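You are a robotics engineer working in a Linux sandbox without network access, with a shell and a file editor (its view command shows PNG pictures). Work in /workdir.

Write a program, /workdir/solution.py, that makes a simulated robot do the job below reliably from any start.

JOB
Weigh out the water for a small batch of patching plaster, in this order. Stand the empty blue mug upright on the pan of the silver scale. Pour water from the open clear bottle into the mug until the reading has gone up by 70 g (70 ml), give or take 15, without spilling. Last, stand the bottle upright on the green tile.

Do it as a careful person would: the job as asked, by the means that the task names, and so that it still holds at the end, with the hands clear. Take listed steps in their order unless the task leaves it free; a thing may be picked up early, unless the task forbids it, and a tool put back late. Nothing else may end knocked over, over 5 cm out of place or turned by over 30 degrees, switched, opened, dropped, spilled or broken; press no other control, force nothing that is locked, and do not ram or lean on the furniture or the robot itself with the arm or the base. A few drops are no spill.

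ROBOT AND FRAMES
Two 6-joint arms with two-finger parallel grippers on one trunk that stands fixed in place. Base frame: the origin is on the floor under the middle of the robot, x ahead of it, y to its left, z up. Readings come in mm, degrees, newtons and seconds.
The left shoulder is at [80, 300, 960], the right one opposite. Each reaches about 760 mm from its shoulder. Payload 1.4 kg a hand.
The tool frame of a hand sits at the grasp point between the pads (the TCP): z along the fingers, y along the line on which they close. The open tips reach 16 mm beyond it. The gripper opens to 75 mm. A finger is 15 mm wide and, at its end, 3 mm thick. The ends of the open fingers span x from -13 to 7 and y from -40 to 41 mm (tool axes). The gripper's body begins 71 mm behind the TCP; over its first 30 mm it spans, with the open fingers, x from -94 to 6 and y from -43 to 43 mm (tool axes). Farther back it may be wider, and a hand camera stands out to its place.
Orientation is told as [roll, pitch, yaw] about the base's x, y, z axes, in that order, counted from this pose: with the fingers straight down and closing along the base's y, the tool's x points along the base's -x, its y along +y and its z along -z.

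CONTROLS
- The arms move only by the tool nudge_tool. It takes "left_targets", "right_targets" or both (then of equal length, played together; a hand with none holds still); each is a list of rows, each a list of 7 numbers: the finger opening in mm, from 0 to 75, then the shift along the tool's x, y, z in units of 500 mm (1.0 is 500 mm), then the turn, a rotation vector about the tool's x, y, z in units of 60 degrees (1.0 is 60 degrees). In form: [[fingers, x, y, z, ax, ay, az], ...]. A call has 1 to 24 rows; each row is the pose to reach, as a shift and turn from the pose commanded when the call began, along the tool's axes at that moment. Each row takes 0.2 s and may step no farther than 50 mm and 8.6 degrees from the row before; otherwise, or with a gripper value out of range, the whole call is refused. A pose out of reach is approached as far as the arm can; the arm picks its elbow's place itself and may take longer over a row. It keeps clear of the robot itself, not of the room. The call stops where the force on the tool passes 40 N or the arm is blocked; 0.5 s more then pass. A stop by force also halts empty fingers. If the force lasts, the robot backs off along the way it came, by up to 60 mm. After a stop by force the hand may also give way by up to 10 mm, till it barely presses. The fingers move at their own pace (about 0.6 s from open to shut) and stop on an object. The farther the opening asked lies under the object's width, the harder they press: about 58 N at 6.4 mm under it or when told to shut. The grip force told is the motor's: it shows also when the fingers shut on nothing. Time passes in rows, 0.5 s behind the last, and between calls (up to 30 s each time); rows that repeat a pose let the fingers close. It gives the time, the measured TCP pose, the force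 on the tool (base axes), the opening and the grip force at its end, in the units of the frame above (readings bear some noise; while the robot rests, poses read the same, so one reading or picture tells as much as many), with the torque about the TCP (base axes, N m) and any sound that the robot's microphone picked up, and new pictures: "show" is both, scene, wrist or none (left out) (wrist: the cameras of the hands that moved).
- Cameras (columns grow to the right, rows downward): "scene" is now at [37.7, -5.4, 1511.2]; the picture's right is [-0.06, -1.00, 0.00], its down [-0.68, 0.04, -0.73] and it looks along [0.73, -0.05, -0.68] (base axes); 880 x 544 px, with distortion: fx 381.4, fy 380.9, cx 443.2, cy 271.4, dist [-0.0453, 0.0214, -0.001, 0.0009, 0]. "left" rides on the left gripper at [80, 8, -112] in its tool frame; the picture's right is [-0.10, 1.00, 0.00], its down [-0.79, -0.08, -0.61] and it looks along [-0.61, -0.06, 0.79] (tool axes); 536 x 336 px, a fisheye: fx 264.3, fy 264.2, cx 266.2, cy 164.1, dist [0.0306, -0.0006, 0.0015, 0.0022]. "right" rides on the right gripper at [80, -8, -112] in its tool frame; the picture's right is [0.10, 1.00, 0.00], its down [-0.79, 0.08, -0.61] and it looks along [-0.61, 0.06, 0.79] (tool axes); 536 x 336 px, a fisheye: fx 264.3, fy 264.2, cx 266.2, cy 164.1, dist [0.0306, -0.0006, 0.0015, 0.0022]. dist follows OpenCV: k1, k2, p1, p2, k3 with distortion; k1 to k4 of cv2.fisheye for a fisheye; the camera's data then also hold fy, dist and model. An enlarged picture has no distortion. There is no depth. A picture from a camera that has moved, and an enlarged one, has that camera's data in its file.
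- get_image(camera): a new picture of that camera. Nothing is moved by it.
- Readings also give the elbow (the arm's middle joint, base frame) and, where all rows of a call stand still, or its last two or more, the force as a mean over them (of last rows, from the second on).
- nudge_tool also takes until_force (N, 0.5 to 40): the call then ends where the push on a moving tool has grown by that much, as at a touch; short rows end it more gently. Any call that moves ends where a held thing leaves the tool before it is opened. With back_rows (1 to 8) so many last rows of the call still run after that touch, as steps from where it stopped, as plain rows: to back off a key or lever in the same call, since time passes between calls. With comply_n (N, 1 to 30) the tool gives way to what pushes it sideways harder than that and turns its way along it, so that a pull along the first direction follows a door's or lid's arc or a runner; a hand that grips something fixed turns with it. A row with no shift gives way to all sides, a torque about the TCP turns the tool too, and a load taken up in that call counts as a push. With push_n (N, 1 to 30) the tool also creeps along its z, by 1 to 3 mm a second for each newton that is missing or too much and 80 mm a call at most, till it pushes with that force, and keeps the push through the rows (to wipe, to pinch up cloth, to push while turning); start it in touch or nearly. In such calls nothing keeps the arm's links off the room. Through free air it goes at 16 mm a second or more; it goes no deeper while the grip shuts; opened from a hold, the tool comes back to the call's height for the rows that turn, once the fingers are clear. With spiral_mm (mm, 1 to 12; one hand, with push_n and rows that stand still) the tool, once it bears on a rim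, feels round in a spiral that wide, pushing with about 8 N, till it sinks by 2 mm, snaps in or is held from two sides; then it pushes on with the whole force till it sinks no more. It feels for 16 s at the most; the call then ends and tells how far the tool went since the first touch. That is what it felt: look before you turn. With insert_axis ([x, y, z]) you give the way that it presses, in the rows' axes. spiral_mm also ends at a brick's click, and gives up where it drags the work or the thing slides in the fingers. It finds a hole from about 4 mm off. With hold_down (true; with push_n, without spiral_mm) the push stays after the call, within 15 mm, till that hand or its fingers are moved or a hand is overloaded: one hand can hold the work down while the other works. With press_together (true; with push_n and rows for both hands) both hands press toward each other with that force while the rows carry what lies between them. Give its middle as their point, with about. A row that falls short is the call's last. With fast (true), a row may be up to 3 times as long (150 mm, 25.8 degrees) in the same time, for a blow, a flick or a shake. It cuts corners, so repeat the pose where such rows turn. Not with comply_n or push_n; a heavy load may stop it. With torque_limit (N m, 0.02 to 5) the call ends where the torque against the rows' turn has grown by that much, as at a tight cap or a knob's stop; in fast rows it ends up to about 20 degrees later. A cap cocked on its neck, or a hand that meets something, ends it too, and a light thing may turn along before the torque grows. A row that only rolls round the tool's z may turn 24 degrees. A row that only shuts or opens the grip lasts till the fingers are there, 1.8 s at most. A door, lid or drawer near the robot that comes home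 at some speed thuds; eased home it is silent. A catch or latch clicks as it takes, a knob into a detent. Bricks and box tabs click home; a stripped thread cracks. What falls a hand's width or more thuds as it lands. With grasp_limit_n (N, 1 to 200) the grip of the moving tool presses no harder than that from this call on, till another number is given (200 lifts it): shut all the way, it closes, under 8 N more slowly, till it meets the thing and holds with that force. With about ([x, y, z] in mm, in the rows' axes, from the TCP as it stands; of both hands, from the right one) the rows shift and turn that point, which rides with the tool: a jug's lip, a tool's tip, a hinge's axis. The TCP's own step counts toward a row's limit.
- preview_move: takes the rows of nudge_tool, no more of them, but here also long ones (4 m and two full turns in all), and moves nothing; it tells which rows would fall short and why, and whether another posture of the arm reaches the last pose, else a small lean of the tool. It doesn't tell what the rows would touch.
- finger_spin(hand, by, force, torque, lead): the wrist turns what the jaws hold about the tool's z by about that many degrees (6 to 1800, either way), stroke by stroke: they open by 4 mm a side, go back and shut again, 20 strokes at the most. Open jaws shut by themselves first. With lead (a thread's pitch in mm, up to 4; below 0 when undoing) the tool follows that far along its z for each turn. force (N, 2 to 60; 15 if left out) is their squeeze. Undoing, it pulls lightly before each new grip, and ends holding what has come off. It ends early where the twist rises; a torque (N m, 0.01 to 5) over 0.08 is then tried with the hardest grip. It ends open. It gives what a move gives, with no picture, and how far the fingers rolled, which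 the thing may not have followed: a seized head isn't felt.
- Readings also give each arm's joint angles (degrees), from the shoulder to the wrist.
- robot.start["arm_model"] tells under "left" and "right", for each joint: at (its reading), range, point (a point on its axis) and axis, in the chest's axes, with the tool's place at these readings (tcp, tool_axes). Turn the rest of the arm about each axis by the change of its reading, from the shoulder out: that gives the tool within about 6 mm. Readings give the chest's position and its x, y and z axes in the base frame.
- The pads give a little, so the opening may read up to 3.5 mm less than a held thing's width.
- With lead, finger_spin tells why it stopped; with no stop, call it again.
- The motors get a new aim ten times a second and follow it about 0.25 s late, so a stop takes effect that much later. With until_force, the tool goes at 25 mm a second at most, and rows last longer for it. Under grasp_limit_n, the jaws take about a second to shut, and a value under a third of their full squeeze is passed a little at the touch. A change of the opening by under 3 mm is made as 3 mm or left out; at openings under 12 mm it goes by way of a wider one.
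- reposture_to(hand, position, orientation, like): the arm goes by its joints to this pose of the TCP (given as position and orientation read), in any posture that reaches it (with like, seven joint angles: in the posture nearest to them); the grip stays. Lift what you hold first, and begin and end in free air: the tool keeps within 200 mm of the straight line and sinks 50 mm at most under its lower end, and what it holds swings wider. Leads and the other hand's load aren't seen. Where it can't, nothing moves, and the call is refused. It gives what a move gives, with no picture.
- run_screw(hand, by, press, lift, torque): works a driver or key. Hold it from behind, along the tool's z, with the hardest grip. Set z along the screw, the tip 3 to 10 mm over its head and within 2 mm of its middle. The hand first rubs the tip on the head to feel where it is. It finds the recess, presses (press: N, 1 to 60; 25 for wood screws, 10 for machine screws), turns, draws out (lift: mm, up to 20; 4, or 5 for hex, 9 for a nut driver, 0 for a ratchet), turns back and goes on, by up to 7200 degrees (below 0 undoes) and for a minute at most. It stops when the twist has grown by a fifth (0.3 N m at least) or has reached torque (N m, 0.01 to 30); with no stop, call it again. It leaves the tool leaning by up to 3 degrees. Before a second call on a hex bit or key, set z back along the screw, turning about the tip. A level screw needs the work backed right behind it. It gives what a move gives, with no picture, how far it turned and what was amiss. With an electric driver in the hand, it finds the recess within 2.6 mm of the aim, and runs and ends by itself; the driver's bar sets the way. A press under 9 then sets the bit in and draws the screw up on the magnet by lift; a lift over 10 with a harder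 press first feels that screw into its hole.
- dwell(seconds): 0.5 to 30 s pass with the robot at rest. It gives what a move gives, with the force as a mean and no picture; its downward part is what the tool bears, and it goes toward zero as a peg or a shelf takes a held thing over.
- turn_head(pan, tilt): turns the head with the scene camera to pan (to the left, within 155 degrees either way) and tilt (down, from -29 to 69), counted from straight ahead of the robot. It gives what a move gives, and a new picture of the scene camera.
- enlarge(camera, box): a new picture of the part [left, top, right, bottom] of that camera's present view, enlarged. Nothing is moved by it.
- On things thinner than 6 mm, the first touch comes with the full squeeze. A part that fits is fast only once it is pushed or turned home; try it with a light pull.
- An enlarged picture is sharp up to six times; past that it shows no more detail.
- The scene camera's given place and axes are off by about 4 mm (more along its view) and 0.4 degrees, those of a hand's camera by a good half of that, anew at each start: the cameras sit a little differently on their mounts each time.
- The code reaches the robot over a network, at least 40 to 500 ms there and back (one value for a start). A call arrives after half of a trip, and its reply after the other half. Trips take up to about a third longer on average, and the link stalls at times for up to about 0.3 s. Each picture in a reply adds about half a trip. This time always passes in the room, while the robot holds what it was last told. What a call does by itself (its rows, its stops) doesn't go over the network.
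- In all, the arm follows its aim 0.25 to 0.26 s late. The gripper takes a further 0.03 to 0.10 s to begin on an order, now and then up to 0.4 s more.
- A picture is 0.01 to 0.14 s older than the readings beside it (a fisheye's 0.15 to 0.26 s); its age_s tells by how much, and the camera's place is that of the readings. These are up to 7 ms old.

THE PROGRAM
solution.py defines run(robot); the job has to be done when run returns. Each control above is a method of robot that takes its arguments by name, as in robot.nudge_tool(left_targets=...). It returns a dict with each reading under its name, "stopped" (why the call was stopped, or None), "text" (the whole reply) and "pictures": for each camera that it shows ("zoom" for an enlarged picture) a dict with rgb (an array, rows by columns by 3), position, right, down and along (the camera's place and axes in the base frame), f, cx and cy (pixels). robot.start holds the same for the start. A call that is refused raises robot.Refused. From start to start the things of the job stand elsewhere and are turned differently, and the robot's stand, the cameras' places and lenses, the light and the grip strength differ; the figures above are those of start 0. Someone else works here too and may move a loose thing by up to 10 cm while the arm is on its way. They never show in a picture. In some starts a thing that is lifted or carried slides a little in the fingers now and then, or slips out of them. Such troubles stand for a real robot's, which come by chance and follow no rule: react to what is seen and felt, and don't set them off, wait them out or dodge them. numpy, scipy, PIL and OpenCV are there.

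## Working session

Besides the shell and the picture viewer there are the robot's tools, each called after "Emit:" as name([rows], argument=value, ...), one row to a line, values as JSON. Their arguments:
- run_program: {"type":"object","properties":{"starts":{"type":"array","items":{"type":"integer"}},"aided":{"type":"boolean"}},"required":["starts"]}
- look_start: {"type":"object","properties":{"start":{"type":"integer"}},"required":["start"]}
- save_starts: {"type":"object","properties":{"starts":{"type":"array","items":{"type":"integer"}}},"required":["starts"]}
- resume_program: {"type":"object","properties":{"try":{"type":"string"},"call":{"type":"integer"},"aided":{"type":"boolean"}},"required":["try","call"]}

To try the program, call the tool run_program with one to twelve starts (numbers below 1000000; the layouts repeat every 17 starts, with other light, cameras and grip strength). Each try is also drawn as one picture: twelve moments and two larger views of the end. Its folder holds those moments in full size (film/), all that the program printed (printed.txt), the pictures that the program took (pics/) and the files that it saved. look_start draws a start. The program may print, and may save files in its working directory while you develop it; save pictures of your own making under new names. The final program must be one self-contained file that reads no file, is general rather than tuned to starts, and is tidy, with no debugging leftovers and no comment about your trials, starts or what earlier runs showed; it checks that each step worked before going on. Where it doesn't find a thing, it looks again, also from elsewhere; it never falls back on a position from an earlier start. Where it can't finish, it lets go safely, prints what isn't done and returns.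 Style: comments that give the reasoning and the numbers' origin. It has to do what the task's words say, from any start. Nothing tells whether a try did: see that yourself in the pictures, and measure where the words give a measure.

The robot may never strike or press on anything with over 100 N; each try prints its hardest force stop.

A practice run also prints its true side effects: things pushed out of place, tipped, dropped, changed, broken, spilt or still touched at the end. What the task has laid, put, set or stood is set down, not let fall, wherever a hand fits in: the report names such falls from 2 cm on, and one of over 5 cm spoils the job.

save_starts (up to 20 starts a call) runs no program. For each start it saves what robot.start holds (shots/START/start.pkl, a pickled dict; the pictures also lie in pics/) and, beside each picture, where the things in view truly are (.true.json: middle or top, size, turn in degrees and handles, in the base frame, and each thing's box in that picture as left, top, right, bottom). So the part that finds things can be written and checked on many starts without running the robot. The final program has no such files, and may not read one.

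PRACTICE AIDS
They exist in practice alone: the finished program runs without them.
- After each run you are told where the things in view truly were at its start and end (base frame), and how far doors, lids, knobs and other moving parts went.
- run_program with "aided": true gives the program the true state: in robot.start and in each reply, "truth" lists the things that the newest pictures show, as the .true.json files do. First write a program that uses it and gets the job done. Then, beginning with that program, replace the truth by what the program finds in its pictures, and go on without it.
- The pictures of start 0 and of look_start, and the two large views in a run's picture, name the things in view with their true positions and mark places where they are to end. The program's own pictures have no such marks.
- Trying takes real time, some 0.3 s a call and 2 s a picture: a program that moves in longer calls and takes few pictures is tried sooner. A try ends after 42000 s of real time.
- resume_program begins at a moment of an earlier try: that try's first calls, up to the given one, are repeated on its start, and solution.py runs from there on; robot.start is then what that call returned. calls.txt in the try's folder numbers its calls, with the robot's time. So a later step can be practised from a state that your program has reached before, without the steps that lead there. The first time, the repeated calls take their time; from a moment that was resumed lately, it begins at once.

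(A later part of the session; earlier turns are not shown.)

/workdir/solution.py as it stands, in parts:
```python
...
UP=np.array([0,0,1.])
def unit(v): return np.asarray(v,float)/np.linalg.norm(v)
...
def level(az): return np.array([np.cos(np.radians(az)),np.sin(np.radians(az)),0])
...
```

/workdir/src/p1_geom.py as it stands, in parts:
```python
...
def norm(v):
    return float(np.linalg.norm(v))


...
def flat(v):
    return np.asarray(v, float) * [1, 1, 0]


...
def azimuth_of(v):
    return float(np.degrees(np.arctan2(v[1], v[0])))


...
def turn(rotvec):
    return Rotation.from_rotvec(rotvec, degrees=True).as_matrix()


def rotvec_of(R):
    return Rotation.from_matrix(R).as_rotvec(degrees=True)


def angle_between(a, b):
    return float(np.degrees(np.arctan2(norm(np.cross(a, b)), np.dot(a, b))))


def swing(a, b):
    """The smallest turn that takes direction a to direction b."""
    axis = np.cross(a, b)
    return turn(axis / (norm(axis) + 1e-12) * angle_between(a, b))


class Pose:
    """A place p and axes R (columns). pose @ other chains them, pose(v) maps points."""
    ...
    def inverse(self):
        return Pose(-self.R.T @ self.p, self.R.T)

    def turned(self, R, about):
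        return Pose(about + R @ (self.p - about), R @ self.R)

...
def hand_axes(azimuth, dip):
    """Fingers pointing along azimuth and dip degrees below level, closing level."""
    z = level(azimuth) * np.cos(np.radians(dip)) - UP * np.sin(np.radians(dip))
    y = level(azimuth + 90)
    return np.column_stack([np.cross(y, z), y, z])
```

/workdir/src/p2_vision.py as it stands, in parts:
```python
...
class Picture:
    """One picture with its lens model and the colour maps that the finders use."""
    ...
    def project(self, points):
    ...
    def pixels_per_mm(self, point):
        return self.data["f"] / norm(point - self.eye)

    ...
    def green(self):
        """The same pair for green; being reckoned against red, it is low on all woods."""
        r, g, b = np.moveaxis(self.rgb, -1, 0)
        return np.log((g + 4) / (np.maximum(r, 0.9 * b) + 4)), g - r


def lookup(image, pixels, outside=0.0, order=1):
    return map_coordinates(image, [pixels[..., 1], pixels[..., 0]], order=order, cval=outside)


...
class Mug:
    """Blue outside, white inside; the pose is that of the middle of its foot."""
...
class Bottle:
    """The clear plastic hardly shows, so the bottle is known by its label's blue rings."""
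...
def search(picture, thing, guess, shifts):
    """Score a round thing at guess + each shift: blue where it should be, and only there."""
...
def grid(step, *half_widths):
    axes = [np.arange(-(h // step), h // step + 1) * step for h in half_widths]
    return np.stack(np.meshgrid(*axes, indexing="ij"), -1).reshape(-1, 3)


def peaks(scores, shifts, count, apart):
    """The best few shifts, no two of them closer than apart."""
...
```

```bash
cd /workdir; cat >> src/p2_vision.py <<'E'
def top_view(picture, image, pose, half_x, half_y, step):
    """The image as seen from straight above the plane of pose: x upward, y to the left."""
    xs, ys = (np.arange(half, -half - 1e-6, -step) for half in (half_x, half_y))
    x, y = np.meshgrid(xs, ys, indexing="ij")
    return lookup(image, picture.project(pose(np.stack([x, y, 0 * x], -1))), np.nan)


def green_rectangles(picture, size, centre, reach, step):
    """Poses of green patches of about this size near centre, best first, x along size[0]."""
    view = top_view(picture, picture.green()[0], Pose(centre), reach[0], reach[1], step)
    view = np.nan_to_num(view, nan=-1.0)
    found = []
    # The camera's colour cast shifts all values, so several thresholds are tried.
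    for threshold in np.arange(-0.16, 0.3, 0.04):
        mask = cv2.morphologyEx(np.uint8(view > threshold), cv2.MORPH_OPEN, np.ones((2, 2)))
        for contour in cv2.findContours(mask, cv2.RETR_LIST, cv2.CHAIN_APPROX_SIMPLE)[0]:
            corners = np.array(reach[:2]) - step * cv2.boxPoints(cv2.minAreaRect(contour))[:, ::-1]
            sides = sorted((corners[1] - corners[0], corners[2] - corners[1]), key=norm,
                           reverse=size[0] > size[1])
            lengths = np.array([norm(side) + step for side in sides])
            area = cv2.contourArea(cv2.convexHull(contour)) * step ** 2
            misfit = np.abs(np.log(lengths / size[:2])).sum() + 1 - area / np.prod(lengths)
            if misfit < 0.9:
                heading = (azimuth_of(sides[0]) + 90) % 180 - 90    # away from the robot
                found.append((misfit, Pose(centre + [*corners.mean(0), 0], turn(UP * heading))))
    poses = []
    for _, pose in sorted(found, key=lambda item: item[0]):
        if all(norm(pose.p - other.p) > 25 for other in poses):
            poses.append(pose)
    return poses


def glyphs_in(picture, display):
    """The display's characters from left to right, each as a small patch of ink from 0 to 1."""
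    view = top_view(picture, picture.rgb[..., 1], display,
                    DISPLAY[0] / 2 - 0.8, DISPLAY[1] / 2 - 1.2, 0.25)
    if np.isnan(view).any():
        return []
    paper = cv2.blur(cv2.dilate(view, np.ones((25, 25))), (25, 25))   # follows shadows
    ink = 1 - view / np.maximum(paper, 1)
    ink = np.clip(ink / max(np.percentile(ink, 97), 0.2), 0, 1)
    stats = cv2.connectedComponentsWithStats(np.uint8(ink > 0.55))[2][1:]
    patches = []
    for x, y, w, h, area in sorted(stats.tolist()):
        if area > 120:
            own = np.zeros((h, max(w, round(0.7 * h))), np.float32)
            left = (own.shape[1] - w) // 2
            own[:, left:left + w] = ink[y:y + h, x:x + w]
            patches.append(cv2.resize(own, (7, 10), interpolation=cv2.INTER_AREA))
    return patches


E
cat > src/p3_robot.py <<'E'
# ---------------------------------------------------------------- the robot

class Failed(Exception):
    """A step that can't be completed; its text says what isn't done."""


class Lost(Exception):
    """A thing isn't where it was seen, or has left the fingers; the step starts anew."""


class Link:
    """The robot's controls, with the newest value of every reading."""

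    def __init__(self, robot):
        self.robot = robot
        self.readings = dict(robot.start)

    def call(self, control, **arguments):
        reply = getattr(self.robot, control)(**arguments)
        self.readings.update(reply)
        return reply


class Camera:
    """The head's camera, or the one that rides on arm."""

    def __init__(self, link, name, arm=None):
        self.link, self.name, self.arm = link, name, arm
        self.remember(link.robot.start)

    def remember(self, reply):
        self.last = Picture(reply["pictures"][self.name])
        self.hand = self.arm.pose if self.arm else None
        return self.last

    def wide(self):
        return self.remember(self.link.call("get_image", camera=self.name))

    def point(self, pan, tilt):
        return self.remember(self.link.call("turn_head", pan=pan, tilt=tilt))

    def zoom(self, point, radius):
        """An enlargement round a point; the whole picture if that lies out of view."""
        if self.arm:
            point = (self.hand @ self.arm.pose.inverse())(point)
        centre, half = self.last.project(point), radius * self.last.pixels_per_mm(point)
        size = np.array(self.last.rgb.shape[1::-1]) - 1
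        low, high = np.clip(centre - half, 0, size), np.clip(centre + half, 0, size)
        if min(high - low) < 16:
            return self.wide()
        box = [int(v) for v in (*low, *high)]
        return Picture(self.link.call("enlarge", camera=self.name, box=box)["pictures"]["zoom"])


def between(a, b, step, degrees):
    """Poses on the straight way from a to b, eased at both ends, in steps of at most that."""
    rotvec = rotvec_of(b.R @ a.R.T)
    count = max(1, int(np.ceil(1.3 * max(norm(b.p - a.p) / step, norm(rotvec) / degrees))))
    t = np.arange(1, count + 1) / count
    return [Pose(a.p + s * (b.p - a.p), turn(s * rotvec) @ a.R)
            for s in 0.4 * t + 0.6 * t * t * (3 - 2 * t)]


class Arm:
    """One arm. All its poses are as it reads them, which is also how its camera sees things.

    Its joints are soft, so the pose commanded (aim) and the pose read differ by sag and
    friction. Each move keeps the present difference, and repeating a move removes the rest.
    """
    WRIST_STIFFNESS = 5.0           # N m/rad: 300 g in the level hand bend it by some 6 degrees
    LONGEST = 508.0                 # shoulder to wrist pitch joint; the links add up to 516

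    def __init__(self, link, side):
        self.link, self.side = link, side
        self.outward = 1 if side == "left" else -1
        self.opening = 75.0
        self.aim = self.pose
        self.camera = Camera(link, side, self)
        model = link.readings["arm_model"][side]
        points = np.array(model["point"])
        self.pitch_joint = np.array(model["tool_axes"]) @ (points[4] - model["tcp"])
        self.shoulder_offset = norm(flat(points[1] - points[0]))
        self.base = np.r_[points[0, :2], points[1, 2]] + link.readings["chest position"]

    @property
    def pose(self):
        angles = self.link.readings[self.side + "_orientation"]
        R = Rotation.from_euler("xyz", angles, degrees=True).as_matrix() @ np.diag([-1, 1, -1])
        return Pose(self.link.readings[self.side + "_position"], R)

    @property
    def width(self):
        return self.link.readings[self.side + "_width"]

    def bearing(self, point):
        return azimuth_of(point - self.base)

    def wrist(self, pose):
        """Place and axis of the wrist's pitch joint, 74 mm behind its yaw joint."""
        yaw_joint = pose(self.pitch_joint + 74 * Z)
        axis = level(self.bearing(yaw_joint) + 90)
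        return yaw_joint - 74 * unit(pose.axis - (pose.axis @ axis) * axis), axis

    def stretch(self, pose):
        joint, axis = self.wrist(pose)
        return norm(joint - self.base - self.shoulder_offset * np.cross(axis, UP))

    def within_reach(self, pose):
        while self.stretch(pose) > self.LONGEST:
            pose = pose + -level(self.bearing(pose.p))
        return pose

    def command(self, aims, **options):
        """Play these commanded poses. Raises Lost if the robot broke off."""
        for first in range(0, len(aims), 24):
            part = aims[first:first + 24]
            steps = [self.aim.inverse() @ aim for aim in part]
            rows = [[self.opening, *(s.p / 500).tolist(), *(rotvec_of(s.R) / 60).tolist()]
                    for s in steps]
            reply = self.link.call("nudge_tool", **{self.side + "_targets": rows}, **options)
            self.aim = part[-1]
            if reply["stopped"]:
                self.aim = self.pose
                raise Lost(f"the {self.side} arm stopped: {reply['stopped']}")

    def follow(self, poses):
        now = self.pose
        shift, twist = self.aim.p - now.p, self.aim.R @ now.R.T
        self.command([Pose(pose.p + shift, twist @ pose.R)
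                      for pose in map(self.within_reach, poses)])

    def move(self, *targets, step=30.0, degrees=6.0):
        """Go straight from target to target, by step mm in each 0.2 s."""
        stops = [self.pose, *targets]
        self.follow([pose for a, b in zip(stops, targets) for pose in between(a, b, step, degrees)])

    def near(self, target, mm, degrees):
        now = self.pose
        return norm(now.p - target.p) < mm and norm(rotvec_of(now.R @ target.R.T)) < degrees

    def settle(self, target, mm=2.0, step=15.0):
        target = self.within_reach(target)
        for _ in range(4):
            if self.near(target, mm, 0.5 * mm):
                break
            self.move(target, step=step)

    def fingers(self, opening, **options):
        self.opening = float(opening)
        self.command([self.aim] * 5, **options)

    def bear(self, kg):
        """Tense the wrist for this much more load, so that the hand doesn't droop under it."""
        joint, axis = self.wrist(self.pose)
        torque = 9.81e-3 * kg * norm(flat(self.pose.p - joint))
        lift = turn(-axis * np.degrees(torque / self.WRIST_STIFFNESS))
        self.command(between(self.aim, self.aim.turned(lift, joint), 8, 2))

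    def parked(self):
        """Drawn in and swung outward, where it hides nothing from the head."""
        bearing = 45 * self.outward
        return Pose(self.base + 300 * level(bearing) + 160 * UP, hand_axes(bearing, 35))


E
cat > src/p4_job.py <<'E'
# ---------------------------------------------------------------- the job

# Slack for the fits (mm, then degrees). The head camera's axes are good to half a degree;
# those of a hand's camera only to the several degrees by which the arm's readings err.
STANDING = (40, 40, 8, 0.4, 0.4, 10)
FIRST_LOOK = (80, 80, 30, 5, 5, 1)
NEXT_LOOK = (15, 15, 15, 1.5, 1.5, 1)
HELD = (20, 20, 20, 10, 10, 10)
GOOD_FIT = 0.4

MUG_KG, BOTTLE_KG = 0.3, 0.2
BOTTLE_GRIP_N = 20
BOTTLE_DIP, BOTTLE_GRIP_HEIGHT = 20.0, 90.0

HAND_POINTS = np.array(
    [[x, y, z] for x in np.linspace(-94, 6, 6) for y in (-45, 0, 45) for z in (-71, -101)]
    + [[x, y, z] for y in (-41, 41) for x, z in ((7, 16), (-13, 16), (-50, -25), (6, -25))]
    + [[x, y, z] for x in (70, 105) for y in (-25, 10) for z in (-100, -140)], float)
BOTTLE_POINTS = np.array([r * level(a) + h * UP for a in range(0, 360, 20) for r, h in (
    (BOTTLE_R, 0), (BOTTLE_R, 45), (BOTTLE_R, 90), (BOTTLE_R, 112), (BOTTLE_R, 135), (23, 157),
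    (MOUTH_R, 178), (MOUTH_R, BOTTLE_H))])


def upright(pose, azimuth):
    """A frame at a round thing's foot: z along its axis, x towards azimuth."""
    return Pose(pose.p, swing(UP, pose.axis) @ turn(UP * azimuth))


class Job:
    def __init__(self, robot):
        self.link = Link(robot)
        self.head = Camera(self.link, "scene")
        self.left, self.right = Arm(self.link, "left"), Arm(self.link, "right")
        self.worktop = WORKTOP
        self.display = None

    # ------------------------------------------------------------ finding things

    def foot_height(self, thing):
        return self.worktop + {Display: SCALE_H, Tile: TILE[2]}.get(thing, 0.0)

    def inspect(self, thing, guess):
        """The head's close look at a thing that stands near guess; None if it isn't there."""
        picture = self.head.zoom(guess(thing.middle), thing.size)
        if thing in (Mug, Bottle):
            pose, share = locate(picture, thing, guess, (30, 30, 0), STANDING)
        else:
            size = TILE if thing is Tile else DISPLAY
            reach = [thing.size] * 2
            starts = [guess] + green_rectangles(picture, size, guess.p, reach, thing.size / 110)
            pose, share = max((refine(picture, thing, start, STANDING) for start in starts[:3]),
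                              key=lambda fit: fit[1])
        return pose if share > GOOD_FIT else None

    def candidates(self, picture, thing):
        centre = np.array([560.0, 0.0, self.foot_height(thing)])
        reach = (330, 660, 0)           # all of the worktop that the arms can reach
        if thing in (Tile, Display):
            return green_rectangles(picture, TILE if thing is Tile else DISPLAY, centre, reach, 2)
        shifts = grid(4, *reach)
        scores = search(picture, thing, Pose(centre), shifts)
        return [Pose(centre + shift) for shift in peaks(scores, shifts, 4, 50)]

    def find(self, thing):
        """Search the worktop with the head, from other directions too if need be."""
        for pan, tilt in ((0, 48), (25, 45), (-25, 45), (0, 58)):
            for guess in self.candidates(self.head.point(pan, tilt), thing)[:4]:
                pose = self.inspect(thing, guess)
                if pose:
                    return pose
        raise Failed(f"no {thing.__name__.lower()} was found standing on the worktop")

    def find_again(self, thing, pose):
        return self.inspect(thing, pose) or self.find(thing)

    def look(self, arm, thing, guess, first=False):
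        """The thing as the hand's camera sees it, which is how it lies to the fingers."""
        slack, reach = NEXT_LOOK, (15, 15, 15)
        if first:
            slack = FIRST_LOOK
            guess, _ = locate(arm.camera.wide(), thing, guess, (125, 125, 36), slack)
        picture = arm.camera.zoom(guess(thing.middle), 0.75 * thing.size)
        pose, share = locate(picture, thing, guess, reach, slack)
        if share < GOOD_FIT:
            raise Lost(f"the {arm.side} hand doesn't see the {thing.__name__.lower()}")
        return pose, picture

    def approach(self, arm, thing, pose, azimuth, stations):
        """Go through the stations (hand pose in the thing's frame, tolerance), looking at each."""
        for station, tolerance in stations:
            for _ in range(4):
                arm.settle(upright(pose, azimuth) @ station, 0.8 * tolerance)
                pose, _ = self.look(arm, thing, pose)
                if arm.near(upright(pose, azimuth) @ station, tolerance, tolerance):
                    break
            else:
                if not arm.near(upright(pose, azimuth) @ station, 2 * tolerance, 2 * tolerance):
                    raise Lost(f"the {arm.side} hand can't get to the {thing.__name__.lower()}")
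        return pose

    def in_hand(self, arm, thing, hold):
        """How the thing lies in the fingers now, given how it lay."""
        hand = arm.pose
        guess = hand @ hold
        picture = arm.camera.zoom(guess(thing.middle), 0.75 * thing.size)
        pose, share = locate(picture, thing, guess, (20, 20, 30), HELD)
        if share < GOOD_FIT:
            raise Lost(f"the {thing.__name__.lower()} isn't in the fingers")
        return hand.inverse() @ pose

    def set_down(self, arm, kg, most):
        """Lower the hand until it no longer follows, then let the support take the weight."""
        floor, short = arm.pose.p[2] - most, 0
        for count in range(int(most / 4) + 12):
            before = arm.pose.p[2]
            arm.command([arm.aim + -2 * UP, arm.aim + -4 * UP])
            short = short + 1 if before - arm.pose.p[2] < 1.6 else 0
            if short >= 2 and count >= 3 or arm.pose.p[2] < floor:
                break
        arm.bear(-0.7 * kg)

    # ------------------------------------------------------------ the steps

    def clear_the_view(self):
        for arm in (self.left, self.right):
            now = arm.pose
            raised = Pose([*now.p[:2], max(now.p[2], self.worktop + 130)],
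                          turn(-20 * level(arm.bearing(now.p) + 90)) @ now.R)
            arm.move(raised, arm.parked(), step=40, degrees=7.5)

    @staticmethod
    def pinch(dip, side):
        tip_depth = min(28.0, 42 * np.tan(np.radians(dip)))
        axes = hand_axes(0, dip)
        return Pose([-2, side * (MUG_WALL_R - 1), MUG_H - tip_depth - (axes @ [7, 0, 16])[2]], axes)

    def pick_mug(self):
        arm = self.left
        mug = self.find(Mug)
        pan = Pose(self.display(PAN_FROM_DISPLAY))
        for dip in range(40, 10, -5):
            if all(arm.stretch(upright(place + 30 * UP, arm.bearing(place.p)) @ self.pinch(dip, 1))
                   < arm.LONGEST - 8 for place in (mug, pan)):
                break
        azimuth = arm.bearing(mug.p)
        lookout = upright(mug, azimuth) @ Pose([-115, 0, MUG_H + 30], hand_axes(0, max(dip, 30)))
        arm.move(lookout + 60 * UP, lookout)
        mug, picture = self.look(arm, Mug, mug, first=True)
        azimuth = arm.bearing(mug.p)
        frame = upright(mug, azimuth_of(mug.p - picture.eye))
        blue = picture.blue()[0] > 0.15
        handle = {s: lookup(np.float32(blue), picture.project(frame(
            [[0, s * y, z] for y in range(46, 78, 2) for z in range(25, 86, 4)]))).mean()
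            for s in (1, -1)}
        side = -1 if handle[1] > handle[-1] + 0.03 else 1
        pinch = self.pinch(dip, side)
        arm.opening = 54.0
        mug = self.approach(arm, Mug, mug, azimuth, [(pinch + [-25, 0, 40], 4), (pinch, 2.5)])
        hold = arm.pose.inverse() @ mug
        arm.fingers(0)
        arm.bear(MUG_KG)
        arm.move(arm.pose + 30 * UP, step=10)
        hold = self.in_hand(arm, Mug, hold)
        return hold, dip

    def place_mug(self, hold):
        arm = self.left
        arm.move(arm.pose + 30 * UP, step=15)
        self.display = self.find_again(Display, self.display)
        pan = self.display(PAN_FROM_DISPLAY)
        mug = arm.pose @ hold
        R = turn(UP * (arm.bearing(pan) - arm.bearing(mug.p))) @ swing(mug.axis, UP) @ mug.R
        arm.move(Pose(pan + 45 * UP, R) @ hold.inverse(), step=20)
        for _ in range(3):
            hold = self.in_hand(arm, Mug, hold)
            guess = arm.pose @ hold
            seen, share = locate(self.head.zoom(guess(Mug.middle), Mug.size), Mug, guess,
                                 (25, 25, 25), (20, 20, 20, 5, 5, 1))
            error = pan + 18 * UP - seen.p
            arm.move(arm.pose.turned(swing(seen.axis, UP), guess.p) + error, step=10)
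            if norm(error) < 6:
                break
        self.set_down(arm, MUG_KG, 45)
        arm.fingers(40)
        arm.move(arm.pose + 50 * UP, step=12)
        arm.move(arm.pose + 50 * UP - 110 * level(arm.bearing(pan)), arm.parked())
        self.mug = self.inspect(Mug, Pose(pan))

    def pick_bottle(self):
        arm = self.right
        bottle = self.find(Bottle)
        grip = Pose([3, 0, BOTTLE_GRIP_HEIGHT], hand_axes(0, BOTTLE_DIP))
        lookout = upright(bottle, arm.bearing(bottle.p)) @ (grip + [-150, 0, 35])
        arm.move(lookout + 50 * UP, lookout)
        seen, _ = self.look(arm, Bottle, bottle, first=True)
        seen = self.approach(arm, Bottle, seen, arm.bearing(seen.p),
                             [(grip + [-70, 0, 5], 3), (grip + [-35, 0, 0], 2.5), (grip, 3)])
        self.misread = seen(Bottle.middle) - bottle(Bottle.middle), swing(UP, seen.axis)
        hold = arm.pose.inverse() @ seen
        arm.fingers(0, grasp_limit_n=BOTTLE_GRIP_N)
        arm.bear(BOTTLE_KG)
        arm.move(arm.pose + 30 * UP, step=10)
        return self.in_hand(arm, Bottle, hold)

    def pouring_pose(self, mug, azimuth, hold, tilt):
        """The hand's pose with the bottle tilted to the left of azimuth, its lip over the mug."""
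        bottle = Pose(np.zeros(3), turn(-X * tilt))
        hand = bottle @ hold.inverse()
        lip = bottle(BOTTLE_H * UP + MOUTH_R * Y)
        back = 12 + np.interp(tilt, (0, 55), (85, 0))
        shift = -back * Y - lip
        points = np.vstack([bottle(BOTTLE_POINTS), hand(HAND_POINTS)]) + shift
        outside = np.maximum(np.linalg.norm(flat(points), axis=1) - 88, 0)
        lowest = np.maximum(MUG_H + 12 - 2.5 * outside, 45)
        return upright(mug, azimuth) @ (hand + shift + np.max(lowest - points[:, 2]) * UP)


E
cat > src/devwrap.py <<'E'
# ---- dev only
import pickle, traceback
np.set_printoptions(precision=1, suppress=True, linewidth=200)
_LOG = []; _TRUTH = {}; _OUT = open('dev.txt', 'w')
def say(*a): print(*a, file=_OUT, flush=True)
class Spy:
    def __init__(s, robot):
        s.robot = robot; s.start = robot.start; s.Refused = robot.Refused; s.t = 0
        for t in robot.start.get('truth', []): _TRUTH[t['name']] = t
    def __getattr__(s, name):
        def f(**k):
            r = getattr(s.robot, name)(**k)
            for t in r.get('truth', []): _TRUTH[t['name']] = t
            who = '/'.join(x.name for x in traceback.extract_stack()[:-1] if x.filename.endswith('solution.py') and x.name not in ('call', 'run', '<module>', 'command', 'follow'))
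            s.t = r.get('time_s', s.t)
            _LOG.append(dict(n=len(_LOG) + 1, name=name, tag=who, t=s.t, read={a: b for a, b in r.items() if a != 'pictures'}, truth=dict(_TRUTH),
                 pics={c: {a: (b if a != 'rgb' else cv2.imencode('.png', b)[1]) for a, b in p.items()} for c, p in (r.get('pictures') or {}).items()}))
            if name == 'nudge_tool':
                h = 'left' if 'left_targets' in k else 'right'
                say(len(_LOG), 't', s.t, who, h[0], len(k[h + '_targets']), np.array(r[h + '_position']), 'F', np.array(r[h + '_contact_force']), 'w', r[h + '_width'], r[h + '_grip_force'], 'q', np.round(r[h + '_joint angles'])[3:])
            odd = [l for l in r['text'].split('\n') if 'reach' in l or 'sound' in l or 'heard' in l]
            if r.get('stopped') or odd: say('  !!', len(_LOG), r.get('stopped'), odd)
            return r
        return f
def true_pose(thing):
    t = _TRUTH.get({'Mug': 'mug', 'Bottle': 'water bottle', 'Tile': 'wall tile', 'Display': 'tint scale pan'}[thing.__name__])
    if not t: return None
    if thing is Mug: return np.array(t['centre']) - 19 * level(t['yaw']), 47.5, t['tilt']
    if thing is Bottle: return np.array(t['centre']), 96, t['tilt']
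    if thing is Tile: return np.array(t['centre']), -4, 0
    return np.array(t['top']) - [104, 0, 0], 0, 0
_locate, _refine, _depth = locate, refine, [0]
def _note(picture, thing, fit):
    tp = true_pose(thing)
    _LOG[-1].setdefault('fits', []).append((thing.__name__, fit[0].p, fit[0].R, fit[1]))
    say('   ', len(_LOG), _LOG[-1]['tag'].split('/', 1)[-1], thing.__name__, fit[0].p, 'axis', fit[0].axis[:2] * 57.3, 'tilt %.1f q %.2f' % (fit[0].tilt, fit[1]), *(('err', fit[0](tp[1] * UP) - tp[0], 'truetilt', tp[2]) if tp else ()))
def locate(picture, thing, *a, **k):
    _depth[0] += 1
    try: fit = _locate(picture, thing, *a, **k)
    finally: _depth[0] -= 1
    _note(picture, thing, fit); return fit
def refine(picture, thing, *a, **k):
    fit = _refine(picture, thing, *a, **k)
    if not _depth[0]: _note(picture, thing, fit)
    return fit
_run = run
def run(robot):
    try: _run(Spy(robot))
    finally: pickle.dump(_LOG, open('log.pkl', 'wb'))
E
cat > src/exp3.py <<'E'
def run(robot):
    j=Job(robot);j.clear_the_view()
    j.display=j.find(Display);tile=j.find(Tile)
    hold,dip=j.pick_mug();say('hold',hold.p,rotvec_of(hold.R),dip)
    j.place_mug(hold)
    hold=j.pick_bottle();arm=j.right
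    az=arm.bearing(j.mug.p)
    def canon(hold):
        b=arm.pose@hold;u=hold.axis;x=unit(Z-(Z@u)*u);return Pose(hold.p,np.column_stack([x,np.cross(u,x),u]))
    hold=canon(hold);say('hold',hold.p,hold.axis)
    arm.move(arm.pose+40*UP,step=15)
    mug=Pose(j.mug.p+j.misread[0],j.misread[1])
    arm.move(j.pouring_pose(mug,az,hold,0),step=20)
    mug,_=j.look(arm,Mug,mug,True)
    j.head.wide()
    arm.follow([j.pouring_pose(mug,az,hold,t) for t in np.arange(3,61,3)])
    for t in np.arange(60,104,1.0):
        arm.move(j.pouring_pose(mug,az,hold,t))
        j.head.zoom(j.display.p,45)
        if t%10==0:
            j.head.zoom(j.mug.p+[0,-50,100],150);arm.camera.wide();hold=canon(j.in_hand(arm,Bottle,hold));say('hold',hold.p,hold.axis)
        b=arm.pose@hold;say('STEP',t,angle_between(b.axis,mug.axis),_TRUTH['water bottle']['centre'],_TRUTH['water bottle']['tilt'],'lip',upright(mug,az).inverse()(b(UP*192+13*Y)),'cen',upright(mug,az).inverse()(b(UP*96)),turn(-UP*az)@(true_pose(Bottle)[0]-true_pose(Mug)[0]+47.5*UP))
        if t%3==0 and t>75:
            for i in range(2): j.link.call('dwell',seconds=1);j.head.zoom(j.display.p,45)
    arm.follow([j.pouring_pose(mug,az,hold,t) for t in np.arange(100,-1,-4)])
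    b=arm.pose@hold
    R=turn(UP*(arm.bearing(tile.p)-az))@b.R
    arm.move(Pose(tile.p+j.misread[0]+60*UP,R)@hold.inverse(),step=20)
    arm.settle(Pose(tile.p+j.misread[0]+20*UP,R)@hold.inverse())
    j.head.zoom(tile.p+70*UP,150);arm.camera.wide()
    j.set_down(arm,0.05,45);arm.fingers(75)
    arm.move(arm.pose+-70*level(arm.bearing(tile.p)),step=10);arm.move(arm.pose+100*UP,arm.parked())
    j.head.zoom(tile.p+70*UP,150)
E
cat src/p[1-4]*.py src/exp3.py src/devwrap.py > solution.py
```

```text
(no output)
```

Emit:
run_program(starts=[0], aided=true)

```text
start 0: the program crashed; ended at 58 s after 53 calls; force stops 0; side effects: none; picture: runs/005_start0/film.png
truly, at the start (base frame, mm): mug middle [505.0, 241.0, 942.0], turned -175.0 degrees; tint scale pan top [584.0, 50.0, 913.0], turned -90.0 degrees; water bottle middle [569.0, -119.0, 991.0], turned 155.0 degrees; wall tile middle [429.0, -209.0, 899.0], turned -12.0 degrees; water bottle cap middle [546.0, -250.0, 901.0], turned -90.0 degrees; small mixing paddle middle [543.0, -400.0, 908.0], turned -90.0 degrees; tint scale tare button middle [480.0, -5.0, 914.0], slid to -0.0 (shut 0.0, open 2.0); tint scale middle [566.0, 50.0, 904.0], turned -90.0 degrees; right worktop cabinet top drawer middle [644.0, -520.0, 774.0], slid to 0.0 (shut 0.0, open 439.0); proud brass screw middle [720.0, -330.0, 948.0], slid to 0.0 (shut 0.0, open 21.0); middle worktop cabinet drawer middle [644.0, 85.0, 774.0], slid to 0.0 (shut 0.0, open 439.0); proud black screw middle [720.0, -260.0, 948.0], slid to 0.0 (shut 0.0, open 21.0); filled drywall patch middle [750.0, 320.0, 901.0], turned -86.0 degrees
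truly, at the end (base frame, mm): mug middle [545.0, 60.0, 960.0], turned 173.0 degrees; tint scale pan top [584.0, 50.0, 913.0], turned -90.0 degrees; water bottle middle [569.0, -119.0, 991.0], turned 155.0 degrees; wall tile middle [429.0, -209.0, 899.0], turned -12.0 degrees; tint scale middle [566.0, 50.0, 904.0], turned -90.0 degrees; tint scale tare button middle [480.0, -5.0, 914.0], slid to -0.0 (shut 0.0, open 2.0); backsplash sample middle [766.0, 20.0, 940.0], turned -90.0 degrees; middle worktop cabinet drawer middle [644.0, 85.0, 774.0], slid to 0.0 (shut 0.0, open 439.0); filled drywall patch middle [750.0, 320.0, 901.0], turned -86.0 degrees; small mixing paddle middle [543.0, -400.0, 908.0], turned -90.0 degrees; water bottle cap middle [546.0, -250.0, 901.0], turned -90.0 degrees; moisture meter middle [922.0, 66.0, 909.0], turned -15.0 degrees; proud black screw middle [720.0, -260.0, 948.0], slid to 0.0 (shut 0.0, open 21.0)
truly, parts that move: tint scale tare button slides from 0 (shut) to 2 (open) mm: -0 at the start, -0 to -0 on the way, -0 at the end; right worktop cabinet top drawer slides from 0 (shut) to 439 (open) mm: 0 at the start, 0 to 0 on the way, 0 at the end; proud brass screw slides from 0 (shut) to 21 (open) mm: 0 at the start, 0 to 0 on the way, 0 at the end; middle worktop cabinet drawer slides from 0 (shut) to 439 (open) mm: 0 at the start, 0 to 0 on the way, 0 at the end; proud black screw slides from 0 (shut) to 21 (open) mm: 0 at the start, 0 to 0 on the way, 0 at the end; moisture meter switch slides from 0 (shut) to 14 (open) mm: 0 at the start, 0 to 0 on the way, 0 at the end
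Traceback (most recent call last):
  File "solution.py", line 859, in run
    try: _run(Spy(robot))
         ~~~~^^^^^^^^^^^^
  File "solution.py", line 783, in run
    j.place_mug(hold)
    ~~~~~~~~~~~^^^^^^
  File "solution.py", line 747, in place_mug
    arm.move(arm.pose + 50 * UP - 110 * level(arm.bearing(pan)), arm.parked())
             ~~~~~~~~~~~~~~~~~~~^~~~~~~~~~~~~~~~~~~~~~~~~~~~~~~
TypeError: unsupported operand type(s) for -: 'Pose' and 'float'
```

```bash
cd /workdir && ls && wc -l src/*.py && cat src/p1_geom.py && cat src/p3_robot.py
```

```text
calib.py
dev.py
kin_test.py
mont.py
pics
runs
shots
solution.py
src
start0
tab.py
tags.py
tmp
   75 src/base.py
   49 src/devwrap.py
   29 src/exp1.py
   19 src/exp2.py
   33 src/exp3.py
  102 src/p1_geom.py
  295 src/p2_vision.py
  164 src/p3_robot.py
  217 src/p4_job.py
  983 total
import cv2
import numpy as np
from scipy.ndimage import map_coordinates
from scipy.spatial.transform import Rotation

UP = np.array([0.0, 0.0, 1.0])
X, Y, Z = np.eye(3)

# The things, in mm. Heights count from a thing's own foot.
WORKTOP = 895.0                     # only where searches begin: the fits measure the height
MUG_H, MUG_R, MUG_FOOT_R = 95.0, 40.0, 38.0   # it tapers from the rim to the foot
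MUG_WALL_R = 38.4                   # middle of the rim, where blue meets white
BOTTLE_R, BOTTLE_H, MOUTH_R = 32.5, 192.0, 13.0
STRIPES = ((97.5, 99.5), (120.4, 127.5))      # the label's two blue rings
TILE = (151.4, 75.5, 8.0)
DISPLAY = (24.2, 60.4)              # the scale's green window, flush with the pan
SCALE_H = 18.0
PAN_FROM_DISPLAY = np.array([104.0, 0.0, 0.0])


# ---------------------------------------------------------------- geometry

def norm(v):
    return float(np.linalg.norm(v))


def unit(v):
    v = np.asarray(v, float)
    return v / np.linalg.norm(v, axis=-1, keepdims=True)


def flat(v):
    return np.asarray(v, float) * [1, 1, 0]


def level(azimuth):
    return np.array([np.cos(np.radians(azimuth)), np.sin(np.radians(azimuth)), 0.0])


def azimuth_of(v):
    return float(np.degrees(np.arctan2(v[1], v[0])))


def wrap(angle):
    return (angle + 180.0) % 360.0 - 180.0


def turn(rotvec):
    return Rotation.from_rotvec(rotvec, degrees=True).as_matrix()


def rotvec_of(R):
    return Rotation.from_matrix(R).as_rotvec(degrees=True)


def angle_between(a, b):
    return float(np.degrees(np.arctan2(norm(np.cross(a, b)), np.dot(a, b))))


def swing(a, b):
    """The smallest turn that takes direction a to direction b."""
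    axis = np.cross(a, b)
    return turn(axis / (norm(axis) + 1e-12) * angle_between(a, b))


class Pose:
    """A place p and axes R (columns). pose @ other chains them, pose(v) maps points."""

    def __init__(self, p, R=np.eye(3)):
        self.p, self.R = np.array(p, float), np.array(R, float)

    def __call__(self, points):
        return self.p + np.asarray(points, float) @ self.R.T

    def __matmul__(self, other):
        return Pose(self(other.p), self.R @ other.R)

    def __add__(self, shift):
        return Pose(self.p + shift, self.R)

    def inverse(self):
        return Pose(-self.R.T @ self.p, self.R.T)

    def turned(self, R, about):
        return Pose(about + R @ (self.p - about), R @ self.R)

    @property
    def axis(self):
        return self.R[:, 2]

    @property
    def tilt(self):
        return angle_between(self.axis, UP)


def hand_axes(azimuth, dip):
    """Fingers pointing along azimuth and dip degrees below level, closing level."""
    z = level(azimuth) * np.cos(np.radians(dip)) - UP * np.sin(np.radians(dip))
    y = level(azimuth + 90)
    return np.column_stack([np.cross(y, z), y, z])


# ---------------------------------------------------------------- the robot

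class Failed(Exception):
    """A step that can't be completed; its text says what isn't done."""


class Lost(Exception):
    """A thing isn't where it was seen, or has left the fingers; the step starts anew."""


class Link:
    """The robot's controls, with the newest value of every reading."""

    def __init__(self, robot):
        self.robot = robot
        self.readings = dict(robot.start)

    def call(self, control, **arguments):
        reply = getattr(self.robot, control)(**arguments)
        self.readings.update(reply)
        return reply


class Camera:
    """The head's camera, or the one that rides on arm."""

    def __init__(self, link, name, arm=None):
        self.link, self.name, self.arm = link, name, arm
        self.remember(link.robot.start)

    def remember(self, reply):
        self.last = Picture(reply["pictures"][self.name])
        self.hand = self.arm.pose if self.arm else None
        return self.last

    def wide(self):
        return self.remember(self.link.call("get_image", camera=self.name))

    def point(self, pan, tilt):
        return self.remember(self.link.call("turn_head", pan=pan, tilt=tilt))

    def zoom(self, point, radius):
        """An enlargement round a point; the whole picture if that lies out of view."""
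        if self.arm:
            point = (self.hand @ self.arm.pose.inverse())(point)
        centre, half = self.last.project(point), radius * self.last.pixels_per_mm(point)
        size = np.array(self.last.rgb.shape[1::-1]) - 1
        low, high = np.clip(centre - half, 0, size), np.clip(centre + half, 0, size)
        if min(high - low) < 16:
            return self.wide()
        box = [int(v) for v in (*low, *high)]
        return Picture(self.link.call("enlarge", camera=self.name, box=box)["pictures"]["zoom"])


def between(a, b, step, degrees):
    """Poses on the straight way from a to b, eased at both ends, in steps of at most that."""
    rotvec = rotvec_of(b.R @ a.R.T)
    count = max(1, int(np.ceil(1.3 * max(norm(b.p - a.p) / step, norm(rotvec) / degrees))))
    t = np.arange(1, count + 1) / count
    return [Pose(a.p + s * (b.p - a.p), turn(s * rotvec) @ a.R)
            for s in 0.4 * t + 0.6 * t * t * (3 - 2 * t)]


class Arm:
    """One arm. All its poses are as it reads them, which is also how its camera sees things.

    Its joints are soft, so the pose commanded (aim) and the pose read differ by sag and
    friction. Each move keeps the present difference, and repeating a move removes the rest.
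    """
    WRIST_STIFFNESS = 5.0           # N m/rad: 300 g in the level hand bend it by some 6 degrees
    LONGEST = 508.0                 # shoulder to wrist pitch joint; the links add up to 516

    def __init__(self, link, side):
        self.link, self.side = link, side
        self.outward = 1 if side == "left" else -1
        self.opening = 75.0
        self.aim = self.pose
        self.camera = Camera(link, side, self)
        model = link.readings["arm_model"][side]
        points = np.array(model["point"])
        self.pitch_joint = np.array(model["tool_axes"]) @ (points[4] - model["tcp"])
        self.shoulder_offset = norm(flat(points[1] - points[0]))
        self.base = np.r_[points[0, :2], points[1, 2]] + link.readings["chest position"]

    @property
    def pose(self):
        angles = self.link.readings[self.side + "_orientation"]
        R = Rotation.from_euler("xyz", angles, degrees=True).as_matrix() @ np.diag([-1, 1, -1])
        return Pose(self.link.readings[self.side + "_position"], R)

    @property
    def width(self):
        return self.link.readings[self.side + "_width"]

    def bearing(self, point):
        return azimuth_of(point - self.base)

    def wrist(self, pose):
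        """Place and axis of the wrist's pitch joint, 74 mm behind its yaw joint."""
        yaw_joint = pose(self.pitch_joint + 74 * Z)
        axis = level(self.bearing(yaw_joint) + 90)
        return yaw_joint - 74 * unit(pose.axis - (pose.axis @ axis) * axis), axis

    def stretch(self, pose):
        joint, axis = self.wrist(pose)
        return norm(joint - self.base - self.shoulder_offset * np.cross(axis, UP))

    def within_reach(self, pose):
        while self.stretch(pose) > self.LONGEST:
            pose = pose + -level(self.bearing(pose.p))
        return pose

    def command(self, aims, **options):
        """Play these commanded poses. Raises Lost if the robot broke off."""
        for first in range(0, len(aims), 24):
            part = aims[first:first + 24]
            steps = [self.aim.inverse() @ aim for aim in part]
            rows = [[self.opening, *(s.p / 500).tolist(), *(rotvec_of(s.R) / 60).tolist()]
                    for s in steps]
            reply = self.link.call("nudge_tool", **{self.side + "_targets": rows}, **options)
            self.aim = part[-1]
            if reply["stopped"]:
                self.aim = self.pose
                raise Lost(f"the {self.side} arm stopped: {reply['stopped']}")

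    def follow(self, poses):
        now = self.pose
        shift, twist = self.aim.p - now.p, self.aim.R @ now.R.T
        self.command([Pose(pose.p + shift, twist @ pose.R)
                      for pose in map(self.within_reach, poses)])

    def move(self, *targets, step=30.0, degrees=6.0):
        """Go straight from target to target, by step mm in each 0.2 s."""
        stops = [self.pose, *targets]
        self.follow([pose for a, b in zip(stops, targets) for pose in between(a, b, step, degrees)])

    def near(self, target, mm, degrees):
        now = self.pose
        return norm(now.p - target.p) < mm and norm(rotvec_of(now.R @ target.R.T)) < degrees

    def settle(self, target, mm=2.0, step=15.0):
        target = self.within_reach(target)
        for _ in range(4):
            if self.near(target, mm, 0.5 * mm):
                break
            self.move(target, step=step)

    def fingers(self, opening, **options):
        self.opening = float(opening)
        self.command([self.aim] * 5, **options)

    def bear(self, kg):
        """Tense the wrist for this much more load, so that the hand doesn't droop under it."""
        joint, axis = self.wrist(self.pose)
        torque = 9.81e-3 * kg * norm(flat(self.pose.p - joint))
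        lift = turn(-axis * np.degrees(torque / self.WRIST_STIFFNESS))
        self.command(between(self.aim, self.aim.turned(lift, joint), 8, 2))

    def parked(self):
        """Drawn in and swung outward, where it hides nothing from the head."""
        bearing = 45 * self.outward
        return Pose(self.base + 300 * level(bearing) + 160 * UP, hand_axes(bearing, 35))
```

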